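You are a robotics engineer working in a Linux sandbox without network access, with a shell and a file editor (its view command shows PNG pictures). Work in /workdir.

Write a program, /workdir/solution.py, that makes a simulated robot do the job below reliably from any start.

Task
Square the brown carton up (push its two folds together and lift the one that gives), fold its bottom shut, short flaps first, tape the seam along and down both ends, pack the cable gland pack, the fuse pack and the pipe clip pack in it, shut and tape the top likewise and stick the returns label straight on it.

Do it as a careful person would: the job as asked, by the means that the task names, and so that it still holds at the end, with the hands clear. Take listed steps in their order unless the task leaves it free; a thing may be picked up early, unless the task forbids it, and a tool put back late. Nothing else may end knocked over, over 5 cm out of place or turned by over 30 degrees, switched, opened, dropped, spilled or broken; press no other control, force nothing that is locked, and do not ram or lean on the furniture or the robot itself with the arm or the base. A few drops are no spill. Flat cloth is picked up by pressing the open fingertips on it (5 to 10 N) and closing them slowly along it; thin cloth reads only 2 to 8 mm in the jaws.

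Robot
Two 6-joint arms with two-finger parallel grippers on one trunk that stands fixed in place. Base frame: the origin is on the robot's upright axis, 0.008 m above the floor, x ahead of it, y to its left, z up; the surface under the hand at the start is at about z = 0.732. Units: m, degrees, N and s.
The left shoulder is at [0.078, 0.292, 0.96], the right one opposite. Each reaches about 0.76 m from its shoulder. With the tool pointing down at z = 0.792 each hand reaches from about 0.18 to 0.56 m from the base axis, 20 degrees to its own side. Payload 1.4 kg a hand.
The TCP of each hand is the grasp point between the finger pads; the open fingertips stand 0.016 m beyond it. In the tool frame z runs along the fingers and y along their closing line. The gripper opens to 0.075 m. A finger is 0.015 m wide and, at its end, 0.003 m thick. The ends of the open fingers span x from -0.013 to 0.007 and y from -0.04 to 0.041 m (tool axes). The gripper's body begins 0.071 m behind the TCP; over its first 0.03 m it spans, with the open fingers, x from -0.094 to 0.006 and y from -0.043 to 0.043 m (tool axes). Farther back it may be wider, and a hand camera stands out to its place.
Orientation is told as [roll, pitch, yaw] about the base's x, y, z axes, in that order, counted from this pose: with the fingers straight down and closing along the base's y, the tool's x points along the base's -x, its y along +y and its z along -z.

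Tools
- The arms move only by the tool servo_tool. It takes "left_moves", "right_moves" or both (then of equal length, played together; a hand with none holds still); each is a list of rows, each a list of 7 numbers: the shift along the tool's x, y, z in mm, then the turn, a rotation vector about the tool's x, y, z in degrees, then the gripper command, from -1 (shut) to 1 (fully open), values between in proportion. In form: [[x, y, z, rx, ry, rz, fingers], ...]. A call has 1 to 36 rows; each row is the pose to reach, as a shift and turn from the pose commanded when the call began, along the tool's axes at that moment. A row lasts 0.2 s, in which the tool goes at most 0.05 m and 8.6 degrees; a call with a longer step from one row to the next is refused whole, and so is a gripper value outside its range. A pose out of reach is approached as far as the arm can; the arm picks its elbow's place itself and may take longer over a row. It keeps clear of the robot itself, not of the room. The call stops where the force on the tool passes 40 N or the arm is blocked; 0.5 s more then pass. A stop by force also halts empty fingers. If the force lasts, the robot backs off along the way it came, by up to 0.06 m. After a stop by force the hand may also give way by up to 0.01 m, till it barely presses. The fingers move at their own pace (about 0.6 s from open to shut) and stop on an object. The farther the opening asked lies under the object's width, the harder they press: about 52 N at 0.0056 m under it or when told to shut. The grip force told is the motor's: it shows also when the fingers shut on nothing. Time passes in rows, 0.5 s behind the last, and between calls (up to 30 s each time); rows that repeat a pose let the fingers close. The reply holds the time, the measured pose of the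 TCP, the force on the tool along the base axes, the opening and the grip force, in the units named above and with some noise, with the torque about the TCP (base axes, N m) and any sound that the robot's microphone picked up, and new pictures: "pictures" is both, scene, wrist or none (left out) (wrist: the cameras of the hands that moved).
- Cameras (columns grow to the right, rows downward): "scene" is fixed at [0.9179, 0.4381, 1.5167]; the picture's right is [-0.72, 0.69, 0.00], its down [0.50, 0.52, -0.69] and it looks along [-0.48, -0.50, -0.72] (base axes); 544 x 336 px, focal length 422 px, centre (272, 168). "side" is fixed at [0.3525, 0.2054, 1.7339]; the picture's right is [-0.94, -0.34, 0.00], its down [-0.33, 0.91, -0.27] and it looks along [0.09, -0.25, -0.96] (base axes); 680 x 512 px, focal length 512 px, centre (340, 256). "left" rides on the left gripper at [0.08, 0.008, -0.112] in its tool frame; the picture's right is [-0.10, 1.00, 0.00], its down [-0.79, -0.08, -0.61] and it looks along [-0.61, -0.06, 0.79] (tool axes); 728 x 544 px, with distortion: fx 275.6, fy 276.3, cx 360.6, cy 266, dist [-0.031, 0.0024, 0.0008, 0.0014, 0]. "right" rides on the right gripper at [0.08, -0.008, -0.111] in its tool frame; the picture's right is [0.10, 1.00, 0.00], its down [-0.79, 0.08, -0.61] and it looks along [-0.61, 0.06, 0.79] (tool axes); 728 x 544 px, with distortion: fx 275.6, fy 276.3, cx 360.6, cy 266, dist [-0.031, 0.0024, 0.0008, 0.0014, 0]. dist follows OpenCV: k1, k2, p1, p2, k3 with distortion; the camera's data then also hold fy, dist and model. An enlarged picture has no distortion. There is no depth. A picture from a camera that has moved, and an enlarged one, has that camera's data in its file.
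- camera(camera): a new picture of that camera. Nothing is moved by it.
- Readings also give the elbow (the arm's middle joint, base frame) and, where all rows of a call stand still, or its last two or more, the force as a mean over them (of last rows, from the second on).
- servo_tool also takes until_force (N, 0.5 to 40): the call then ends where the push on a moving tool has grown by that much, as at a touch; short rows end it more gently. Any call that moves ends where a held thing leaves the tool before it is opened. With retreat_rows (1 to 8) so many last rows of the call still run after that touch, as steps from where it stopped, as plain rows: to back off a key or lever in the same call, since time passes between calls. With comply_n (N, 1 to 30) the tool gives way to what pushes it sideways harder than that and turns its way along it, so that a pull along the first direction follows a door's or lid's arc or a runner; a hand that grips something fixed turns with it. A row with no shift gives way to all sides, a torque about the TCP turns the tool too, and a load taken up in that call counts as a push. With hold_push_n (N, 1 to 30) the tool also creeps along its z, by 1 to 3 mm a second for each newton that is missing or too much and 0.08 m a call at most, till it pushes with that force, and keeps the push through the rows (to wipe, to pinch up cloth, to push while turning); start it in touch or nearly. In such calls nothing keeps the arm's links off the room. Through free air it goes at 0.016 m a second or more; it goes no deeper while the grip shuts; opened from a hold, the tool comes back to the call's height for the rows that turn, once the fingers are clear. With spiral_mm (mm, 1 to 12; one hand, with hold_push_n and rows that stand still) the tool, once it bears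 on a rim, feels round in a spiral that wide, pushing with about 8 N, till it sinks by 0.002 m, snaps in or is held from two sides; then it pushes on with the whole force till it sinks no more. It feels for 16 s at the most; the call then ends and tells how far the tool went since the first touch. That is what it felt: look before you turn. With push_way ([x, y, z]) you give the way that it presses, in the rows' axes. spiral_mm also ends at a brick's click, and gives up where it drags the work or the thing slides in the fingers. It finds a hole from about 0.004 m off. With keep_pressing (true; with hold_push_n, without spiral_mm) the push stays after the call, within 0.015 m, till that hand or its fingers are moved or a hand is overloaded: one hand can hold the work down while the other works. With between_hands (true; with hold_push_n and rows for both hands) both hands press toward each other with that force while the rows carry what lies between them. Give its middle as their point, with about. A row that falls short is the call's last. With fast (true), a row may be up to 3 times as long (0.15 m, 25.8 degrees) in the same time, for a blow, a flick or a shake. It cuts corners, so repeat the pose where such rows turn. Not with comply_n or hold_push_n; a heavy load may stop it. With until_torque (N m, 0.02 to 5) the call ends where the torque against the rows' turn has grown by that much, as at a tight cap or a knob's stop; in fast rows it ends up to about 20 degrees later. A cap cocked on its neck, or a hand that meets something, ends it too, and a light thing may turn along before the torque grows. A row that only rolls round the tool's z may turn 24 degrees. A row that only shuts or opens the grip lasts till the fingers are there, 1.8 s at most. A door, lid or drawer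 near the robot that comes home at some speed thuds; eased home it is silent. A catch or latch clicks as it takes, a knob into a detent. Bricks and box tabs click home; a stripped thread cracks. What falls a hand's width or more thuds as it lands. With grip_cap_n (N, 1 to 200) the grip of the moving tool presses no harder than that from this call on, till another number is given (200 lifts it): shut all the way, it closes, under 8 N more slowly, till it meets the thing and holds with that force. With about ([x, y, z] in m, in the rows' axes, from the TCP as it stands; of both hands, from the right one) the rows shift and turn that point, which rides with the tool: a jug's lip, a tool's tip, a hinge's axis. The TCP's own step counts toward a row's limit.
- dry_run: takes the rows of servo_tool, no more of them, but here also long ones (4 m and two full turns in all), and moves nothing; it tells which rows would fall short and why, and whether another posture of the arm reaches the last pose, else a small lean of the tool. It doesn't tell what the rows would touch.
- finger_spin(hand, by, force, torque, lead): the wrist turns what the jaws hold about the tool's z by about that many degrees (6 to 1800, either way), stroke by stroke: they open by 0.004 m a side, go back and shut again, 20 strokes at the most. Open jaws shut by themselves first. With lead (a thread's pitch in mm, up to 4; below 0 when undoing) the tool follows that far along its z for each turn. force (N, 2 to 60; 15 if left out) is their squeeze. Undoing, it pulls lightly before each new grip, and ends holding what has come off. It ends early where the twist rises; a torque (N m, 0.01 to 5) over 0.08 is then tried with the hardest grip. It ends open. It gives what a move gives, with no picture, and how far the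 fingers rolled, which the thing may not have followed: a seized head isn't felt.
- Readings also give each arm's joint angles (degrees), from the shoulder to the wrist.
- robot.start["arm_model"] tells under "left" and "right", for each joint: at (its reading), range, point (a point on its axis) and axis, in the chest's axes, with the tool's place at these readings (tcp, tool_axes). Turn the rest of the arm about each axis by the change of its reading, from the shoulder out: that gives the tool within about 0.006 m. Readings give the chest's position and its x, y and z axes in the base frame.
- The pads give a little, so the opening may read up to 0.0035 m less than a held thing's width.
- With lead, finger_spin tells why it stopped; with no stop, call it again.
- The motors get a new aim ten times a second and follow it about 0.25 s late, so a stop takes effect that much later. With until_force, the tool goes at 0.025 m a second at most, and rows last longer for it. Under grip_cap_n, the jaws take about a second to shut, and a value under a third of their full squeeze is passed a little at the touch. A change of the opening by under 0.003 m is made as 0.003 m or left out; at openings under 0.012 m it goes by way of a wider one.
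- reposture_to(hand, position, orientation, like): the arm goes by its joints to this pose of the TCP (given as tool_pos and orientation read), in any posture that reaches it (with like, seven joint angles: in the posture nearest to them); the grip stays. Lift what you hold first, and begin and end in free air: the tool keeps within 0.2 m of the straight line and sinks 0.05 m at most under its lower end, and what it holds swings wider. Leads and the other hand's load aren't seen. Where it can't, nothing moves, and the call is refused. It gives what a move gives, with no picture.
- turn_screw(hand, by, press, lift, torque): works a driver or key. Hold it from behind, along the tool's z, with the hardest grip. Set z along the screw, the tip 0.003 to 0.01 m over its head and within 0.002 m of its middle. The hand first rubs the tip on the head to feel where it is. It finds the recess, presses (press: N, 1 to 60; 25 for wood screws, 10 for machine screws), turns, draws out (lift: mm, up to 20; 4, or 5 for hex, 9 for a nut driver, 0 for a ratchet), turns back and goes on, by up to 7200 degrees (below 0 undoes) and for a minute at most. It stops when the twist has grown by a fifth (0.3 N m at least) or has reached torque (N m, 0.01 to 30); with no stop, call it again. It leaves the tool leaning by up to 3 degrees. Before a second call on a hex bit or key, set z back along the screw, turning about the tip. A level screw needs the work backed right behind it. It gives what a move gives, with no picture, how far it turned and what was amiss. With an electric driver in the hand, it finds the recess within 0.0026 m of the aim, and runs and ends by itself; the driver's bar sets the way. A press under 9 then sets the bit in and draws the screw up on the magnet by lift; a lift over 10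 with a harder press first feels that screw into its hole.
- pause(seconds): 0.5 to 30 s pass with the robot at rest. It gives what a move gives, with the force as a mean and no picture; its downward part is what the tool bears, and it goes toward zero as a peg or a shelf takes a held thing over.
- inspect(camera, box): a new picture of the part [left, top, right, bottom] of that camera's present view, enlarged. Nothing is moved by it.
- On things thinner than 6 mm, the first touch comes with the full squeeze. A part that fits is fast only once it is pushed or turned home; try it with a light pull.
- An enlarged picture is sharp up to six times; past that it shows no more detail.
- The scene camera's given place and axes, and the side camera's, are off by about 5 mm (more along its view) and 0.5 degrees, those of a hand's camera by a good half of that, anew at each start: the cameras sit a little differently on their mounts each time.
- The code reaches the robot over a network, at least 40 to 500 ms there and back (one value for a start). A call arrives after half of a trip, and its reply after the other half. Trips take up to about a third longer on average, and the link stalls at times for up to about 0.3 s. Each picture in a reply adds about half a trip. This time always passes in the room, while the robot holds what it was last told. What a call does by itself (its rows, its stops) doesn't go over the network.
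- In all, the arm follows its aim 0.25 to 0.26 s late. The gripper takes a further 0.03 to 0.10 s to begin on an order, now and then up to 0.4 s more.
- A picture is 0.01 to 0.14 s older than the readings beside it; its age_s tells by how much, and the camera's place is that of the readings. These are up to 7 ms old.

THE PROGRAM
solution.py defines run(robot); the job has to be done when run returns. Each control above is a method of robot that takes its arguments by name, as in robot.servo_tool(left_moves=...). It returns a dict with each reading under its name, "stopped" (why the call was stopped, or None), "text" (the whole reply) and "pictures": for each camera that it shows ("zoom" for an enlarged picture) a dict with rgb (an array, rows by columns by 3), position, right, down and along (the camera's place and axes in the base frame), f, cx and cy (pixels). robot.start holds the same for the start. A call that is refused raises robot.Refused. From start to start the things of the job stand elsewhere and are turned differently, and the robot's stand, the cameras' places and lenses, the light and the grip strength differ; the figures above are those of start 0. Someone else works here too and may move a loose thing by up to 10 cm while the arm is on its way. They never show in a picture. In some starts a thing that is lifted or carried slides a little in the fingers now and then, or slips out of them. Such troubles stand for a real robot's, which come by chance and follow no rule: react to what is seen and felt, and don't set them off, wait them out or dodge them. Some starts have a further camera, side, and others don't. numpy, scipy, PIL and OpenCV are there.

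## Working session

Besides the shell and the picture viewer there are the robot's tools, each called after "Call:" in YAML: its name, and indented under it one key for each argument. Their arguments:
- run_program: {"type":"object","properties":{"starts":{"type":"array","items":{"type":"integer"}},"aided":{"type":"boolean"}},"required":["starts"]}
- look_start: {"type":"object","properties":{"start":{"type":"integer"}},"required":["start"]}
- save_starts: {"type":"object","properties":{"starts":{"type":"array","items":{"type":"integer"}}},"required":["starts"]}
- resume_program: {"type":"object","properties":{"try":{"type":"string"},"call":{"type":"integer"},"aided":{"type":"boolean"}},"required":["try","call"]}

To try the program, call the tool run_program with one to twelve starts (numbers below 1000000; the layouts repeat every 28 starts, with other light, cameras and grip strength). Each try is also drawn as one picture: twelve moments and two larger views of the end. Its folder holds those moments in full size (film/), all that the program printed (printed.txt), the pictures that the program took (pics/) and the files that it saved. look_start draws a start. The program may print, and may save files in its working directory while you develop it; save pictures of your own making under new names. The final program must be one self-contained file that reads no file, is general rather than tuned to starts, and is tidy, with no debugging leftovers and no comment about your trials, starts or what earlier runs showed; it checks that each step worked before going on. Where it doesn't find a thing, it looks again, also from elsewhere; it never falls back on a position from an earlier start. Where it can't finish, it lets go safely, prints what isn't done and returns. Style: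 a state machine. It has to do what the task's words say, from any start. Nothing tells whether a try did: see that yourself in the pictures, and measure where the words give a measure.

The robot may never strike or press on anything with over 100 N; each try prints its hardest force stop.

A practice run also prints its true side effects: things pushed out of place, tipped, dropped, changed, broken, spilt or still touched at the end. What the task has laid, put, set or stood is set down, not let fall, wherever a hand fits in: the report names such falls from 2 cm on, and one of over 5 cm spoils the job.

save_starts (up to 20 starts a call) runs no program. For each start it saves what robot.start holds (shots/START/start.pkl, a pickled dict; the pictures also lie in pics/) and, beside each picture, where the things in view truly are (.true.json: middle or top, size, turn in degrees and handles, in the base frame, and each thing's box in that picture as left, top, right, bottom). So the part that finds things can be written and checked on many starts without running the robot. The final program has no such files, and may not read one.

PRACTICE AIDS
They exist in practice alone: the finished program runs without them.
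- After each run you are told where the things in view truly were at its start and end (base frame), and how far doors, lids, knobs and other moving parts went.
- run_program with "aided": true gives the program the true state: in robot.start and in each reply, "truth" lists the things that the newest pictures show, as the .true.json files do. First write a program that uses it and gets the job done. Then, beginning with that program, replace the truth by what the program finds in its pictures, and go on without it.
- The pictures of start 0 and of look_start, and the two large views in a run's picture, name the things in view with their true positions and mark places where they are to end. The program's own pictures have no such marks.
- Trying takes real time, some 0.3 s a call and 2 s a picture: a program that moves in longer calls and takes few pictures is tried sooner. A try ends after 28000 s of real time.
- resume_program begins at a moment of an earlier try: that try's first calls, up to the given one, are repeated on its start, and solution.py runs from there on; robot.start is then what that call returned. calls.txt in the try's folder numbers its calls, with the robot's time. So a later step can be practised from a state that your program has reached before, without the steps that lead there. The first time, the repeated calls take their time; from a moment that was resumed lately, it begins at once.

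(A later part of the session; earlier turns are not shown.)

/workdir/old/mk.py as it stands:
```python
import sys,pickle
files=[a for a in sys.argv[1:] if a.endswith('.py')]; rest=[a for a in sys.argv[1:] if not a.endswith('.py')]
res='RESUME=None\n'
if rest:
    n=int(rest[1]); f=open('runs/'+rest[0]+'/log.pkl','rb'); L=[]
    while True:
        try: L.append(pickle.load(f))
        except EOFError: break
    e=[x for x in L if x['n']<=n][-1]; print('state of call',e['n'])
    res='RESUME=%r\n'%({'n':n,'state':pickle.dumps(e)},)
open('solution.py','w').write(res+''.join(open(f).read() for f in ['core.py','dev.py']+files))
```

```bash
cd /workdir && ls -la *.py | head -80 && wc -l solution.py && cat mk.py
```

```text
-rw-r--r-- 1 agent agent   2936 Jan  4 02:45 cal2.py
-rw-r--r-- 1 agent agent   1320 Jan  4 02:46 cal3.py
-rw-r--r-- 1 agent agent    582 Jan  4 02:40 chk.py
-rw-r--r-- 1 agent agent  22176 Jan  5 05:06 core.py
-rw-r--r-- 1 agent agent   7961 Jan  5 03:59 dev.py
-rw-r--r-- 1 agent agent   3145 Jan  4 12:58 dry.py
-rw-r--r-- 1 agent agent   1068 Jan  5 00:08 drystub.py
-rw-r--r-- 1 agent agent    394 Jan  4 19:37 e.py
-rw-r--r-- 1 agent agent   1110 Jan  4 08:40 ends.py
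-rw-r--r-- 1 agent agent    415 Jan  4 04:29 g.py
-rw-r--r-- 1 agent agent   1713 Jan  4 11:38 g1.py
-rw-r--r-- 1 agent agent    488 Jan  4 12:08 g2.py
-rw-r--r-- 1 agent agent    718 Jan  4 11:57 g3.py
-rw-r--r-- 1 agent agent   1018 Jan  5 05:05 gd.py
-rw-r--r-- 1 agent agent    894 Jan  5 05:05 gr.py
-rw-r--r-- 1 agent agent    984 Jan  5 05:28 gt.py
-rw-r--r-- 1 agent agent    442 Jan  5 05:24 gt1.py
-rw-r--r-- 1 agent agent    776 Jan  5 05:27 gv.py
-rw-r--r-- 1 agent agent  16488 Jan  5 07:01 job0.py
-rw-r--r-- 1 agent agent  10954 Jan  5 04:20 job1.py
-rw-r--r-- 1 agent agent   5625 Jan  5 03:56 job2.py
-rw-r--r-- 1 agent agent   6865 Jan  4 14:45 job3.py
-rw-r--r-- 1 agent agent   4063 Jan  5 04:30 job4.py
-rw-r--r-- 1 agent agent   3533 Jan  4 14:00 job5.py
-rw-r--r-- 1 agent agent   6692 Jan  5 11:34 job9.py
-rw-r--r-- 1 agent agent   1645 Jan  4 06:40 lay.py
-rw-r--r-- 1 agent agent   1006 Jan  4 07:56 lay2.py
-rw-r--r-- 1 agent agent   2483 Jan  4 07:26 ld.py
-rw-r--r-- 1 agent agent    823 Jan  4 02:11 map1.py
-rw-r--r-- 1 agent agent    843 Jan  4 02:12 map2.py
-rw-r--r-- 1 agent agent   1129 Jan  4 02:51 maps.py
-rw-r--r-- 1 agent agent   1510 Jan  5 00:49 mk.py
-rw-r--r-- 1 agent agent    695 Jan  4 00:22 mont.py
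-rw-r--r-- 1 agent agent    444 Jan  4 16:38 mt.py
-rw-r--r-- 1 agent agent   4453 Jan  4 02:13 p1.py
-rw-r--r-- 1 agent agent   1176 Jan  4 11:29 pk.py
-rw-r--r-- 1 agent agent   7098 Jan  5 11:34 plan.py
-rw-r--r-- 1 agent agent    722 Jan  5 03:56 q.py
-rw-r--r-- 1 agent agent    790 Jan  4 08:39 rl.py
-rw-r--r-- 1 agent agent  21143 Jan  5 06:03 room.py
-rw-r--r-- 1 agent agent  13994 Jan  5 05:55 see.py
-rw-r--r-- 1 agent agent    819 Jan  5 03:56 sf.py
-rw-r--r-- 1 agent agent    735 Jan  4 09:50 slips.py
-rw-r--r-- 1 agent agent 149598 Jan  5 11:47 solution.py
-rw-r--r-- 1 agent agent    921 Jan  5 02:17 sq.py
-rw-r--r-- 1 agent agent    774 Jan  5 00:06 st.py
-rw-r--r-- 1 agent agent  16153 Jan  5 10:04 step1.py
-rw-r--r-- 1 agent agent   5735 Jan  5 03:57 step2.py
-rw-r--r-- 1 agent agent   8251 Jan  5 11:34 step3.py
-rw-r--r-- 1 agent agent   2569 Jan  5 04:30 step4.py
-rw-r--r-- 1 agent agent   1802 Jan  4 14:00 step5.py
-rw-r--r-- 1 agent agent    675 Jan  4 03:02 sub.py
-rw-r--r-- 1 agent agent   1151 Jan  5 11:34 t.py
-rw-r--r-- 1 agent agent     71 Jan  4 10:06 t1.py
-rw-r--r-- 1 agent agent   2194 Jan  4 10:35 t2.py
-rw-r--r-- 1 agent agent    279 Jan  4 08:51 t2b.py
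-rw-r--r-- 1 agent agent    861 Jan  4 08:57 t2c.py
-rw-r--r-- 1 agent agent    151 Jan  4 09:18 t3.py
-rw-r--r-- 1 agent agent   1057 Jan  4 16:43 t4.py
-rw-r--r-- 1 agent agent    564 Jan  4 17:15 t5.py
-rw-r--r-- 1 agent agent    426 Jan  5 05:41 t503.py
-rw-r--r-- 1 agent agent    862 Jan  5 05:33 t506.py
-rw-r--r-- 1 agent agent   1076 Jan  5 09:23 t538.py
-rw-r--r-- 1 agent agent   1216 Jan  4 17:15 t6.py
-rw-r--r-- 1 agent agent   1426 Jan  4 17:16 t7.py
-rw-r--r-- 1 agent agent    528 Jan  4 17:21 t8.py
-rw-r--r-- 1 agent agent    513 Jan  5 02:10 t9.py
-rw-r--r-- 1 agent agent   1215 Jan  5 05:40 th.py
-rw-r--r-- 1 agent agent   1401 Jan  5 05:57 th2.py
-rw-r--r-- 1 agent agent   1154 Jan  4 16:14 tn.py
-rw-r--r-- 1 agent agent   1357 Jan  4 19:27 tn2.py
-rw-r--r-- 1 agent agent   1120 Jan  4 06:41 top.py
-rw-r--r-- 1 agent agent    787 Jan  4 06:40 tr.py
-rw-r--r-- 1 agent agent    551 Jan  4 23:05 tz.py
-rw-r--r-- 1 agent agent   3841 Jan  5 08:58 ver.py
-rw-r--r-- 1 agent agent    542 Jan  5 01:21 ver2.py
-rw-r--r-- 1 agent agent   1548 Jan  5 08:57 ver3.py
-rw-r--r-- 1 agent agent   1077 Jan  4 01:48 viz.py
-rw-r--r-- 1 agent agent   1698 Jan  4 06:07 wm.py
-rw-r--r-- 1 agent agent   1112 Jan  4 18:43 x1.py
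2866 solution.py
"""mk.py [until=state,..] [try state[#k]] [as=state] [extra.py ..] | final"""
import sys,pickle,glob,re
def source():
    s=''.join(open(f).read() for f in ['core.py','plan.py','see.py','room.py']+sorted(glob.glob('step?.py'))+sorted(glob.glob('job?.py')))
    return s.replace('STEPS',re.findall(r'^class (\w+)',s.split('class Job(')[0],re.M)[-1])
def records(run):
    f=open('runs/'+run+'/log.pkl','rb')
    while True:
        try: yield pickle.load(f)
        except EOFError: return
if __name__=='__main__':
    A=sys.argv[1:]
    if A==['final']: open('solution.py','w').write(source().replace('self.enter(state)','state()').replace('    def enter(self, state):\n        return state()\n\n','')); sys.exit()
    kw=dict(a.split('=') for a in A if '=' in a); rest=[a for a in A if '=' not in a and not a.endswith('.py')]; res=None
    if rest:
        ns=[int(l.split()[1]) for l in open('runs/%s/log.txt'%rest[0]) if l.startswith('= ') and l.split()[2]==rest[1].split('#')[0]]
        n=ns[int((rest[1]+'#0').split('#')[1])]; res={'n':n,'state':[b for k,m,b in records(rest[0]) if k=='state' and m==n and rest[1].split('#')[0].encode() in b][0],'as':kw.get('as')}; print('resume',rest[0],n)
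        if 'at' in kw: res['n']=int(kw['at']); res['arms']=[b for k,m,b in records(rest[0]) if k=='move' and m<=res['n']][-1]
    open('solution.py','w').write(source()+'\nRESUME=%r\nUNTIL=%r\n'%(res,kw.get('until','').split(','))+''.join(open(f).read() for f in ['dev.py']+[a for a in A if a.endswith('.py')]))
```

```bash
cd /workdir && grep -n "def plan_tow" -A 75 step3.py; grep -n "def tow" -A 50 job9.py
```

```text
91:def plan_tow(arm, room, around):
92-    """A hand takes the fallen gun by its handle, however it lies, and leads it over the table: nearer,
93-    into the open, and round until the handle points toward the robot."""
94-    gun, home, hub = room.gun.T, np.array([0.48, -0.47, room.z]), app(room.gun.T, ROLL.mean(0))
95-    moves = [(0 * X, swing) for swing in range(-120, 121, 30)]
96-    moves += [(length * rot(Z, turn) @ X, swing) for _, swing in moves for length in (0.07, 0.14, 0.24) for turn in range(0, 360, 30)]
97-    paths = np.array([[shifted(turned(gun, hub, Z, t * swing), t * shift) for t in np.linspace(0, 1, 7)] for shift, swing in moves])
98-    ends, outline = paths[:, -1], np.vstack([disc(0.055, ROLL.mean(0) + z * Z) for z in (-0.029, 0.029)] + [ROLLER, HANDLE])
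99-    landing = ROLL - 0.09 * Z * (abs(gun[2, 2]) < 0.5)
100-    free = np.min([spacing(paths[:, 2:], outline, around[1:]).min(1), spacing(ends, landing, around[1:]),
101-                   [room.inset(app(T, landing)).min() for T in ends]], 0)
102-    cost = (np.linalg.norm((ends[:, :3, 3] - home)[:, :2], axis=1) + 0.5 * ramp(np.abs(wrap(heading(ends[:, :, 0].T) + 15)), 40, 180)
103-            + 0.1 * np.exp(-free / 0.01))
104-    holds, strain = [], []
105-    for back, tilt, facing, roll in product((0.11, 0.14, 0.17), range(-40, 81, 10), (-1, 1), (-20, -10, 0, 10, 20)):
106-        point, across = app(gun, (-back, -0.02, 0.03)), rot(gun[:3, 0], roll) @ unit(cross(Z, gun[:3, 0]))
107-        fingers = sin(tilt) * gun[:3, 0] - cos(tilt) * cross(gun[:3, 0], across)
108-        holds.append(inv(gun) @ pose([*point[:2], max(point[2] - 0.004, room.z + 0.021 + 0.03 * sin(abs(roll)))], aim(fingers, y=facing * across)))
109-        strain.append(((tilt - 15) / 50) ** 2 + (roll / 10) ** 2 + 10 * back)
110-    holds, head = np.array(holds), [Balls(np.c_[app(gun, GUN.balls[:9, :3]), GUN.balls[:9, 3]])]
111-    strain = rate_holds(arm, gun @ holds, around + head, 0.06, np.array(strain))
112-    good, better = strain.argsort()[:min(40, np.isfinite(strain).sum())], cost < cost[4] - 0.04
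113-    poses = (paths[better, None] @ holds[good, None]).reshape(-1, 7, 4, 4)
114-    poses = np.concatenate([backed(poses[:, :1]), poses, backed(poses[:, -1:])], 1)
115-    return Options(arm, poses, [around] * 9, 0.06, np.add.outer(15 * cost[better], strain[good]).ravel()).best()
116-
117-
118-def plan_roll(arm, room, work):
119-    """A plan to turn the gun from its hub onto its roll and roller, with room to be pushed over from there."""
120-    spots, cost, around = gun_spots(room, work, 0.04, range(-180, 180, 20))
121-    cost += np.exp(((spots @ WORKING_HOLD)[:, 0, 3] - 0.5) / 0.05) + 3 * ramp(np.abs(wrap(heading(spots[:, :, 0].T) + 20)), 60, 120)
122-    on_edge = shifted(turned(pose(), rot(Z, -51) @ (0.059 * Y), rot(Z, -51) @ X, -92), 0.004 * Z)
123-    best = np.argsort(cost)[:900]
124-    return plan_carry(arm, room.gun, moving_holds(-1), spots[best] @ on_edge, around, cost[best])
109:    def tow(self):
110-        """The right hand leads the gun over the table by its handle. Returns whether it had a way to do that."""
111-        body, arm, gun = self.body, self.right, self.room.gun
112-        plan = if_possible(plan_tow, arm, self.room, self.obstacles(gun))
113-        if not plan:
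114-            return False
115-        poses = plan.poses[:-1]
116-        self.rest(self.left, self.obstacles(), -20)
117-        body.travel(arm, poses[0], self.obstacles(), 0.06)
118-        body.settle(arm)
119-        body.go(arm, poses[1], speed=0.06)
120-        self.ease(arm)
121-        if body.grip(arm, 0) > 0.01:
122-            body.go(arm, list(poses[2:]), speed=0.08)
123-            gun.T = poses[-1] @ inv(poses[1]) @ gun.T
124-        self.release(arm, gun)
125-        return True
126-
127-    def retrace(self):
128-        """The hands go back the way they came since they were last in free air, and grasp nothing. From there the empty ones go to rest."""
129-        body, busy = self.body, list(self.body.arms)
130-        trail, body.trail = body.trail, []
131-        try:
132-            while busy and trail:
133-                for arm in [arm for arm in busy if trail[-1].get(arm, 0) is None or arm.clearance(arm.q, self.obstacles()) > 0.015]:
134-                    if arm.order:
135-                        arm.carry()
136-                    if not arm.weight:
137-                        self.rest(arm, self.obstacles(), gap=arm.order)
138-                        self.rest(arm, self.obstacles())
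139-                    busy.remove(arm)
140-                ways = {arm.name: Way(way.T, gap=max(way.gap, arm.order)) for arm, way in trail.pop().items() if arm in busy}
141-                if ways:
142-                    body.move(**ways, speed=0.08)
143-        finally:
144-            body.trail = trail
145-            body.clear(*(arm for arm in body.arms if arm not in busy))
146-
147-
148-def run(robot):
149-    job = Job(robot)
150-    job.run(job.survey)
```

```bash
cd /workdir && cat runs/204_start533/printed.txt | tail -30; grep -n "^= \|^!\|Trouble\|no room" runs/204_start533/log.txt | head -60; ls runs/204_start533 runs/204_start533/film
```

```text
1:= 0 survey 0s wall 2  @322,-290,752 y-111 t0
4:= 6 measure 7s wall 2  @322,-290,752 y-111 t0
26:= 53 arrange 152s wall 2  @322,-290,752 y-111 t0
36:!STOP 66 stopped in row 4 (left hand): the held thing left the tool; the commanded pose is now the measured one
37:!SETBACK 67 an arm has been stopped ['arrange:2200', 'put_aside:2120', 'put:2059', 'travel:468', 'go:456', 'move:403', 'play:2990', 'play:449']
50:= 80 arrange 187s wall 2  @322,-290,752 y-111 t0
122:!SETBACK 169 the left arm has no room ['arrange:2200', 'put_aside:2120', 'fetch:2031', 'plan:2103', 'plan_aside:1342', 'rate_holds:1534', '__init__:536']
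123:arrange: the left arm has no room
129:= 174 arrange 294s wall 2  @393,-130,752 y-101 t0
131:!SETBACK 178 the left arm has no room ['arrange:2200', 'put_aside:2120', 'fetch:2031', 'plan:2103', 'plan_aside:1342', 'rate_holds:1534', '__init__:536']
132:arrange: the left arm has no room
138:= 183 arrange 301s wall 2  @393,-130,752 y-101 t0
140:!SETBACK 187 the left arm has no room ['arrange:2200', 'put_aside:2120', 'fetch:2031', 'plan:2103', 'plan_aside:1342', 'rate_holds:1534', '__init__:536']
141:arrange: the left arm has no room
147:= 192 arrange 307s wall 2  @393,-130,752 y-101 t0
149:!SETBACK 196 the left arm has no room ['arrange:2200', 'put_aside:2120', 'fetch:2031', 'plan:2103', 'plan_aside:1342', 'rate_holds:1534', '__init__:536']
150:arrange: the left arm has no room
156:= 201 arrange 314s wall 2  @393,-130,752 y-101 t0
158:!SETBACK 205 the left arm has no room ['arrange:2200', 'put_aside:2120', 'fetch:2031', 'plan:2103', 'plan_aside:1342', 'rate_holds:1534', '__init__:536']
159:arrange: the left arm has no room
165:= 210 arrange 321s wall 2  @393,-130,752 y-101 t0
167:!SETBACK 214 the left arm has no room ['arrange:2200', 'put_aside:2120', 'fetch:2031', 'plan:2103', 'plan_aside:1342', 'rate_holds:1534', '__init__:536']
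168:arrange: the left arm has no room
174:= 219 arrange 327s wall 2  @393,-130,752 y-101 t0
176:!SETBACK 223 the left arm has no room ['arrange:2200', 'put_aside:2120', 'fetch:2031', 'plan:2103', 'plan_aside:1342', 'rate_holds:1534', '__init__:536']
177:arrange: the left arm has no room
184:= end 228 333s wall 2  @393,-130,752 y-101 t0
runs/204_start533:
calls.txt
film
film.png
log.pkl
log.txt
pics
printed.txt
solution.py

runs/204_start533/film:
00_0s.png
01_15s.png
02_40s.png
03_58s.png
04_75s.png
05_116s.png
06_139s.png
07_167s.png
08_199s.png
09_237s.png
10_282s.png
11_314s.png
```

```bash
cd /workdir && cat job0.py
```

```text
# ---------------------------------------------------------------- the job

LENS, AXIS, GAZE = np.array([0.08, 0, -0.112]), unit([-0.61, 0, 0.79]), unit([-0.36, 0, 0.93])
REST = np.array([0, -8, 98, 76, 90, 0.0])


class Looking:
    """Finding things, and the first two states of the job."""

    def __init__(self, robot):
        self.body = Body(robot)
        self.left, self.right = self.body.arms
        self.eyes = Eyes(self.body)
        self.room, self.done, self.setbacks = Room(), set(), Counter()
        self.torn = self.cramped = False
        self.carton = self.work = self.home = self.park = None

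    def lookouts(self, arm, point, distances, obstacles, steep=0.55, most=400):
        """Poses from which an arm's camera looks down at a point."""
        R = ATTITUDES[(ATTITUDES @ GAZE)[:, 2] < -steep]
        poses = np.concatenate([at(point, R, LENS + d * GAZE) for d in distances])
        poses = poses[ik(arm.sign, poses[:, 0])[0][:, 1] > -20]
        far = np.abs(ik(arm.sign, poses[:, 0])[0] - arm.q).mean(1)
        other = self.body.other(arm)
        return Options(arm, poses, [obstacles + [Balls(other.balls(other.q))]], arm.gap, far / most * 10, most, touch=False)

    def rest(self, arm, obstacles, swing=0, gap=0):
        self.body.travel(arm, fk(arm.sign, REST + [swing, 0, 0, 0, 0, 0])[0], obstacles, gap)

    def withdraw(self, arm):
        """An arm stops pressing, draws back and goes to rest."""
        self.body.go(arm, [arm.goal, way_out(arm)], speed=0.06)
        self.rest(arm, self.obstacles())

    def survey(self):
        """Finds the flat carton and the leaflet roughly."""
        room, eyes = self.room, self.eyes
        air = [Block(pose((0.5, 0, room.z)), (2, 3, 0.24))]
        for swing in (10, -25):
            for arm in self.body.arms[::-1]:
                self.rest(arm, air, swing)
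            views = {camera: eyes.view(camera) for camera in eyes.tones}
            for view in views.values():
                view.balance()
            found = [thing.candidates(list(views.values()), room.z, thing.region) for thing in (room.flat, room.leaflet)]
            if all(some and some[0][0] > 0.2 for some in found):
                room.flat.T, room.leaflet.T = (place(some[0][1], room.z) for some in found)
                eyes.tones = {camera: view.balance(app(room.flat.T, CARD_PATCH)) for camera, view in views.items()}
                return self.measure
        raise Setback('the carton is not to be seen')

    def measure(self):
        """Calibrates arms and cameras on the flat carton and finds everything else in the same pictures."""
        room, body, eyes = self.room, self.body, self.eyes
        middle = room.flat.T[:3, 3]
        air = [Block(pose((0.5, 0, room.z)), (2, 3, 0.19)),
               Block(room.leaflet.T @ SLANT, (0.48, 0.14, 0.36), (0, 0.04, 0.17))]
        shots = [Shot(camera, pose(), eyes.view(camera)) for camera in eyes.fixed]
        for arm in body.arms:
            options = self.lookouts(arm, middle, (0.28, 0.34, 0.41), air, most=4000)
            poses = options.poses[options.cost < options.cost.min() + 0.9, 0]
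            q, chosen = ik(arm.sign, poses)[0], [0]
            while len(chosen) < 9:
                chosen.append(cdist(q / q.std(0), q[chosen] / q.std(0)).min(1).argmax())
            while chosen:
                with suppress(Setback):
                    body.travel(arm, poses[chosen.pop(np.abs(q[chosen] - arm.q).max(1).argmin())], air, 0)
                    shots.append(Shot(arm.name, arm.told, eyes.view(arm.name)))
            for swing in (15, -20):
                self.rest(arm, air, swing)
                shots.append(Shot(arm.name, arm.told, eyes.view(arm.name)))
        errors, mounts, x = calibrate(shots, room.flat.pieces, [*middle[:2], heading(room.flat.T[:, 0]), room.z])
        for arm in body.arms:
            arm.calibrate(*errors[arm.name])
        eyes.mounts = mounts
        views, room.z = [shot.view for shot in shots], x[3]

        def slots(T):
            points = np.array([[(x, y, 0.012) for x in np.linspace(-0.039, -0.031, 9)] for y in (-0.11, -0.08, 0.08, 0.11)])
            readings = [view.read('light', app(T, points)) for view in views]
            return np.mean(np.concatenate([np.ptp(light, axis=1)[seen.all(1)] for light, seen in readings]))

        room.flat.T = max((place(x + [0, 0, turn, 0], room.z) for turn in (0, 180)), key=slots)
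        eyes.balance_close_ups(app(room.flat.T, CARD_PATCH))
        room.find_edge(views)
        room.leaflet.find(views, room.z, 0.2)
        for thing in [room.gun, room.label] + room.packs:
            if not thing.find(views, room.z, 0.4):
                self.seek(thing, air)
        return self.arrange

    def seek(self, thing, obstacles):
        """Looks from ever new places: where a thing was last, then all over its part of the table."""
        arm, views = self.right if thing is self.room.gun else self.left, []
        points = [] if thing.T is None else [app(thing.T, thing.middle)] * 2
        points += [app(self.room.edge, (x, arm.sign * y, 0)) for x, y in ((0.22, 0.35), (0.15, 0.4), (0.35, 0.3), (0.25, 0.55), (0.2, 0.1))]
        for point in points:
            with suppress(Setback):
                options = self.lookouts(arm, point, (0.3, 0.38, 0.47), obstacles, 0.7)
                lenses = options.poses[:, 0, :3] @ [*LENS, 1]
                known = sum(3 * np.exp(-np.linalg.norm(lenses - view.T[:3, 3], axis=1) / 0.1) for view in views)
                self.body.travel(arm, options.poses[(options.cost + known).argmin(), 0], obstacles, 0)
                views += self.unscreened([self.eyes.view(arm.name)], point)
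                if thing.find(views if thing.fallen else views[-3:], self.room.z):
                    return
        raise thing.trouble('is not to be seen')

    def glances(self, point, radius):
        """Views of a place from the fixed cameras and from the hands that face it and press on nothing."""
        views = self.eyes.close_ups(point, radius)
        for arm in self.body.arms:
            if unit(point - app(arm.T, LENS)) @ arm.T[:3, :3] @ AXIS > cos(55) and not arm.force.any():
                views.append(self.eyes.view(arm.name))
        return views

    def unscreened(self, views, point):
        """Hides the carton in those views in which it stands before a point."""
        for view in views:
            if self.carton and apart(view.T, self.carton.B)[0] < apart(view.T, pose(point))[0]:
                view.hidden |= view.mask(self.carton.pieces())
        return views

    def sight(self, thing):
        """Looks where a thing is now. Returns whether it is where it was before."""
        was, middle = thing.T, app(thing.T, thing.middle)
        if not thing.find(self.unscreened(self.glances(middle, 0.13 + thing.size.max() / 2), middle), self.room.z):
            self.seek(thing, self.obstacles())
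        distance, angle = apart(was, thing.T)
        return distance < 0.015 and angle < 10

    def aim_at(self, arm, thing):
        """Where a thing is for the hand that is about to take it, which its own camera tells best. None if it has been moved."""
        if thing.fallen:
            return thing.T
        share, T = thing.refine([self.eyes.view(arm.name)], thing.T[2, 3], spot_of(thing.T), 0.01)
        if share > 0.65 and np.less(apart(T, thing.T), [0.018, 10]).all():
            return T
        return thing.T if self.sight(thing) else None

    def obstacles(self, *without):
        return self.room.around(*without) + (self.carton.blocks() if self.carton else [self.room.flat.block()])

    def glimpse(self, loose=()):
        """Looks at the carton from where the cameras are. Returns whether it was made out."""
        views, best = self.glances(self.carton.B[:3, 3], 0.27), 0
        for carton in [self.carton] + [self.carton.at(B) for B in self.carton.others]:
            share = carton.find(views, loose)
            score = share and share + carton.agreement(views)
            if score > best + 0.04:
                best, self.carton = score, carton
        if best:
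            self.carton.others, self.carton.sprung = [], False
        return best > 0

    def locate(self, loose=()):
        """Finds where the opened carton is, how square, and how its loose flaps stand."""
        for arm in [None] + [arm for arm in self.body.arms if not arm.force.any() and not arm.weight]:
            if arm:
                self.look_at(arm, self.carton.B[:3, 3], (0.3, 0.36, 0.43))
            if self.glimpse(loose):
                return self.carton.B
        raise Setback('the carton is not as it should be')

    def fetch(self, arm, thing, planner):
        """Lifts a thing as the planner says, and returns where that has it go. If it slides in the fingers it is taken anew,
        and once also if it cannot be seen there."""
        body, load, unseen = self.body, thing.load, 0
        for _ in range(7):
            taken, held, spot = planner()
            body.travel(arm, backed(thing.T @ taken), self.obstacles(), load.gap)
            seen = self.aim_at(arm, thing)
            if seen is None:
                continue
            T = seen @ taken
            body.travel(arm, backed(T, 0.05), self.obstacles(), load.gap)
            body.settle(arm)
            body.go(arm, T, speed=0.06)
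            if np.linalg.norm(arm.error()) < 0.012:
                if not self.ease(arm):
                    body.settle(arm, tries=1)
                if abs(body.grip(arm, 0, load.force) - load.width) < 0.003 + 0.1 * load.width + 0.006 * thing.fallen:
                    thing.held = held
                    body.go(thing.burden(arm, held), shifted(T, 0.018 * Z), speed=0.08)
                    slid = self.feel(arm, thing)
                    unseen += slid is None
                    if unseen > 1 if slid is None else slid < load.slack:
                        return spot
                    if thing.held is not None:
                        body.go(arm, shifted(arm.goal, (thing.T - arm.T @ inv(thing.held))[2, 3] * Z), speed=0.05)
            self.release(arm, thing)
            self.sight(thing)
        raise thing.trouble('cannot be taken')

    def put(self, arm, thing, spot):
        """Carries what an arm holds to a spot, sets it down and lets go of it."""
        body = self.body
        body.travel(arm, shifted(spot @ thing.held, 0.025 * Z), self.obstacles())
        self.check_hold(arm, thing)
        body.go(arm, shifted(spot @ thing.held, 0.012 * Z), speed=0.1)
        body.settle(arm)
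        body.go(arm, shifted(spot @ thing.held, -0.001 * Z), speed=0.04)
        thing.T = spot
        self.release(arm, thing)
        self.sight(thing)

    def bring(self, ways):
        """Takes the arms to their waypoints through free air, the left one first."""
        obstacles = self.obstacles()
        if self.left in ways and self.left.clearance(ik(1, ways[self.left].T)[0], [Balls(self.right.balls(self.right.q))]) < 0.05:
            self.rest(self.right, obstacles, 10)
        for arm, way in ways.items():
            self.body.travel(arm, way.T, obstacles, way.gap)

    def slide(self, arms, thing, path, points, around, force=6):
        """Fingertips press on top of a thing, at points of it, and lead it along a path, if it is still where that begins."""
        body = self.body
        plans = dict(zip(arms, plan_slide(arms, path, points, around)))
        above = {arm: Way(shifted(plan.poses[0], 0.03 * Z), gap=0) for arm, plan in plans.items()}
        self.bring(above)
        if self.aim_at(arms[0], thing) is None:
            return
        self.bring(above)
        body.move(**{arm.name: [plan.poses[0], Way(plan.poses[0], -force * Z)] for arm, plan in plans.items()}, speed=0.05)
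        body.move(**{arm.name: [Way(T, force * (0.75 * unit(T[:3, 3] - S[:3, 3]) - Z)) for S, T in zip(plan.poses, plan.poses[1:])]
                     for arm, plan in plans.items()}, speed=0.06)
        ends = {arm.name: shifted(arm.goal, arm.error()) for arm in arms}
        body.move(**{name: [Way(T, -4 * Z), T, shifted(T, 0.04 * Z)] for name, T in ends.items()}, speed=0.1)
        thing.T = path[-1]

    def draw(self, arms, thing, points, force):
        path, arm = plan_draw(arms, self.room, thing, points, self.obstacles(thing))
        self.slide([arm], thing, path, [points], self.obstacles(thing), force)
        self.rest(arm, self.obstacles())

    def put_aside(self, pack, claimed):
        """Moves a pack to within easy reach of the left hand and off the claimed points. One that lies too far for
        that hand is first handed over by the right one, or drawn nearer."""
        left, right = self.body.arms

        def plan(arm, claim=()):
            return plan_aside(arm, left, self.room, pack, self.work, list(claim), self.obstacles(pack))

        def can_carry(arm):
            with suppress(Setback):
                return in_reach(arm, pack, pack_holds(pack), self.obstacles(pack)) and plan(arm)

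        for _ in range(4):
            if can_carry(left):
                break
            self.rest(left, self.obstacles())
            if can_carry(right):
                self.put(right, pack, self.fetch(right, pack, lambda: plan(right)))
                self.rest(right, self.obstacles())
            else:
                self.draw([left, right], pack, pack.size * [(0, 0, 1), (0.3, 0, 1), (-0.3, 0, 1)], 6)
                self.look_at(left, pack.T[:3, 3], (0.25, 0.33))
                self.sight(pack)
        self.put(left, pack, self.fetch(left, pack, lambda: plan(left, [Balls(np.insert(claimed, 3, 0.01, 1))])))

    def feel(self, arm, thing):
        """Looks how a thing lies in the hand, if it is still there. Returns how far it has slid, or None if that does not show."""
        was, thing.held = thing.held, None
        arm.carry()
        if not arm.gap > 0.01 > arm.order:
            if app(arm.T, TIP)[2] > self.room.z + 0.05:
                thing.T, thing.fallen = place(spot_of(arm.T @ inv(was)), self.room.z), True
            return np.inf
        seen = thing.find_hold(self.eyes.view(arm.name), arm.T, was)
        thing.held = was if seen is None else seen
        thing.burden(arm, thing.held)
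        return None if seen is None else apart(was, seen)[0]

    def prod(self, arm, plan, moved=bool):
        """A fingertip makes one stroke, unless its aim is found to have moved on the way there."""
        self.rest(self.body.other(arm), self.obstacles(), -20)
        self.body.travel(arm, plan.poses[0], self.obstacles(), 0)
        if not moved():
            self.body.settle(arm)
            self.body.go(arm, [*plan.poses[1:], plan.poses[0]], speed=0.04)
            self.rest(arm, self.obstacles())

    def ease(self, arm):
        """An arm that has come down on something sooner than expected stops leaning on it. Returns whether it had."""
        leans = arm.push()[2] < -7 and arm.error()[2] > 0.0015
        if leans:
            self.body.go(arm, shifted(arm.goal, arm.error()[2] * Z), speed=0.06)
        return leans

    def release(self, arm, thing):
        arm.carry()
        thing.held = None
        self.body.go(arm, shifted(arm.goal, max(0, arm.error()[2] - 0.001) * Z))
        with suppress(Setback):
            self.body.grip(arm, thing.load.gap, thing.load.force)
        self.body.clear(arm)
        back = backed(arm.goal)
        self.body.go(arm, [back, shifted(back, max(0, self.room.z + thing.size[2] + 0.02 - app(back, TIP)[2]) * Z)], speed=0.1)
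        self.body.clear(arm)

    def moved(self):
        """Whether the carton is seen to have been moved since the last look."""
        was = self.carton.B
        return self.glimpse() and apart(was, self.carton.B)[0] > 0.007

    def look_at(self, arm, point, distances, steep=0.55):
        obstacles = self.obstacles()
        self.body.travel(arm, self.lookouts(arm, point, distances, obstacles, steep).best().poses[0], obstacles)

    def stand_by(self, arm, blocks):
        """An arm goes to rest as near to the work as it can without being in the way of these blocks."""
        swing = next((swing for swing in (10, 0, -10, -20, -30) if arm.clearance(REST + [swing, 0, 0, 0, 0, 0], blocks, 0) > 0.06), -40)
        self.rest(arm, self.obstacles(), swing)

    def check_hold(self, arm, thing):
        self.feel(arm, thing)
        if thing.held is None:
            raise Setback('the %s has slipped from the hand' % thing.name)
```

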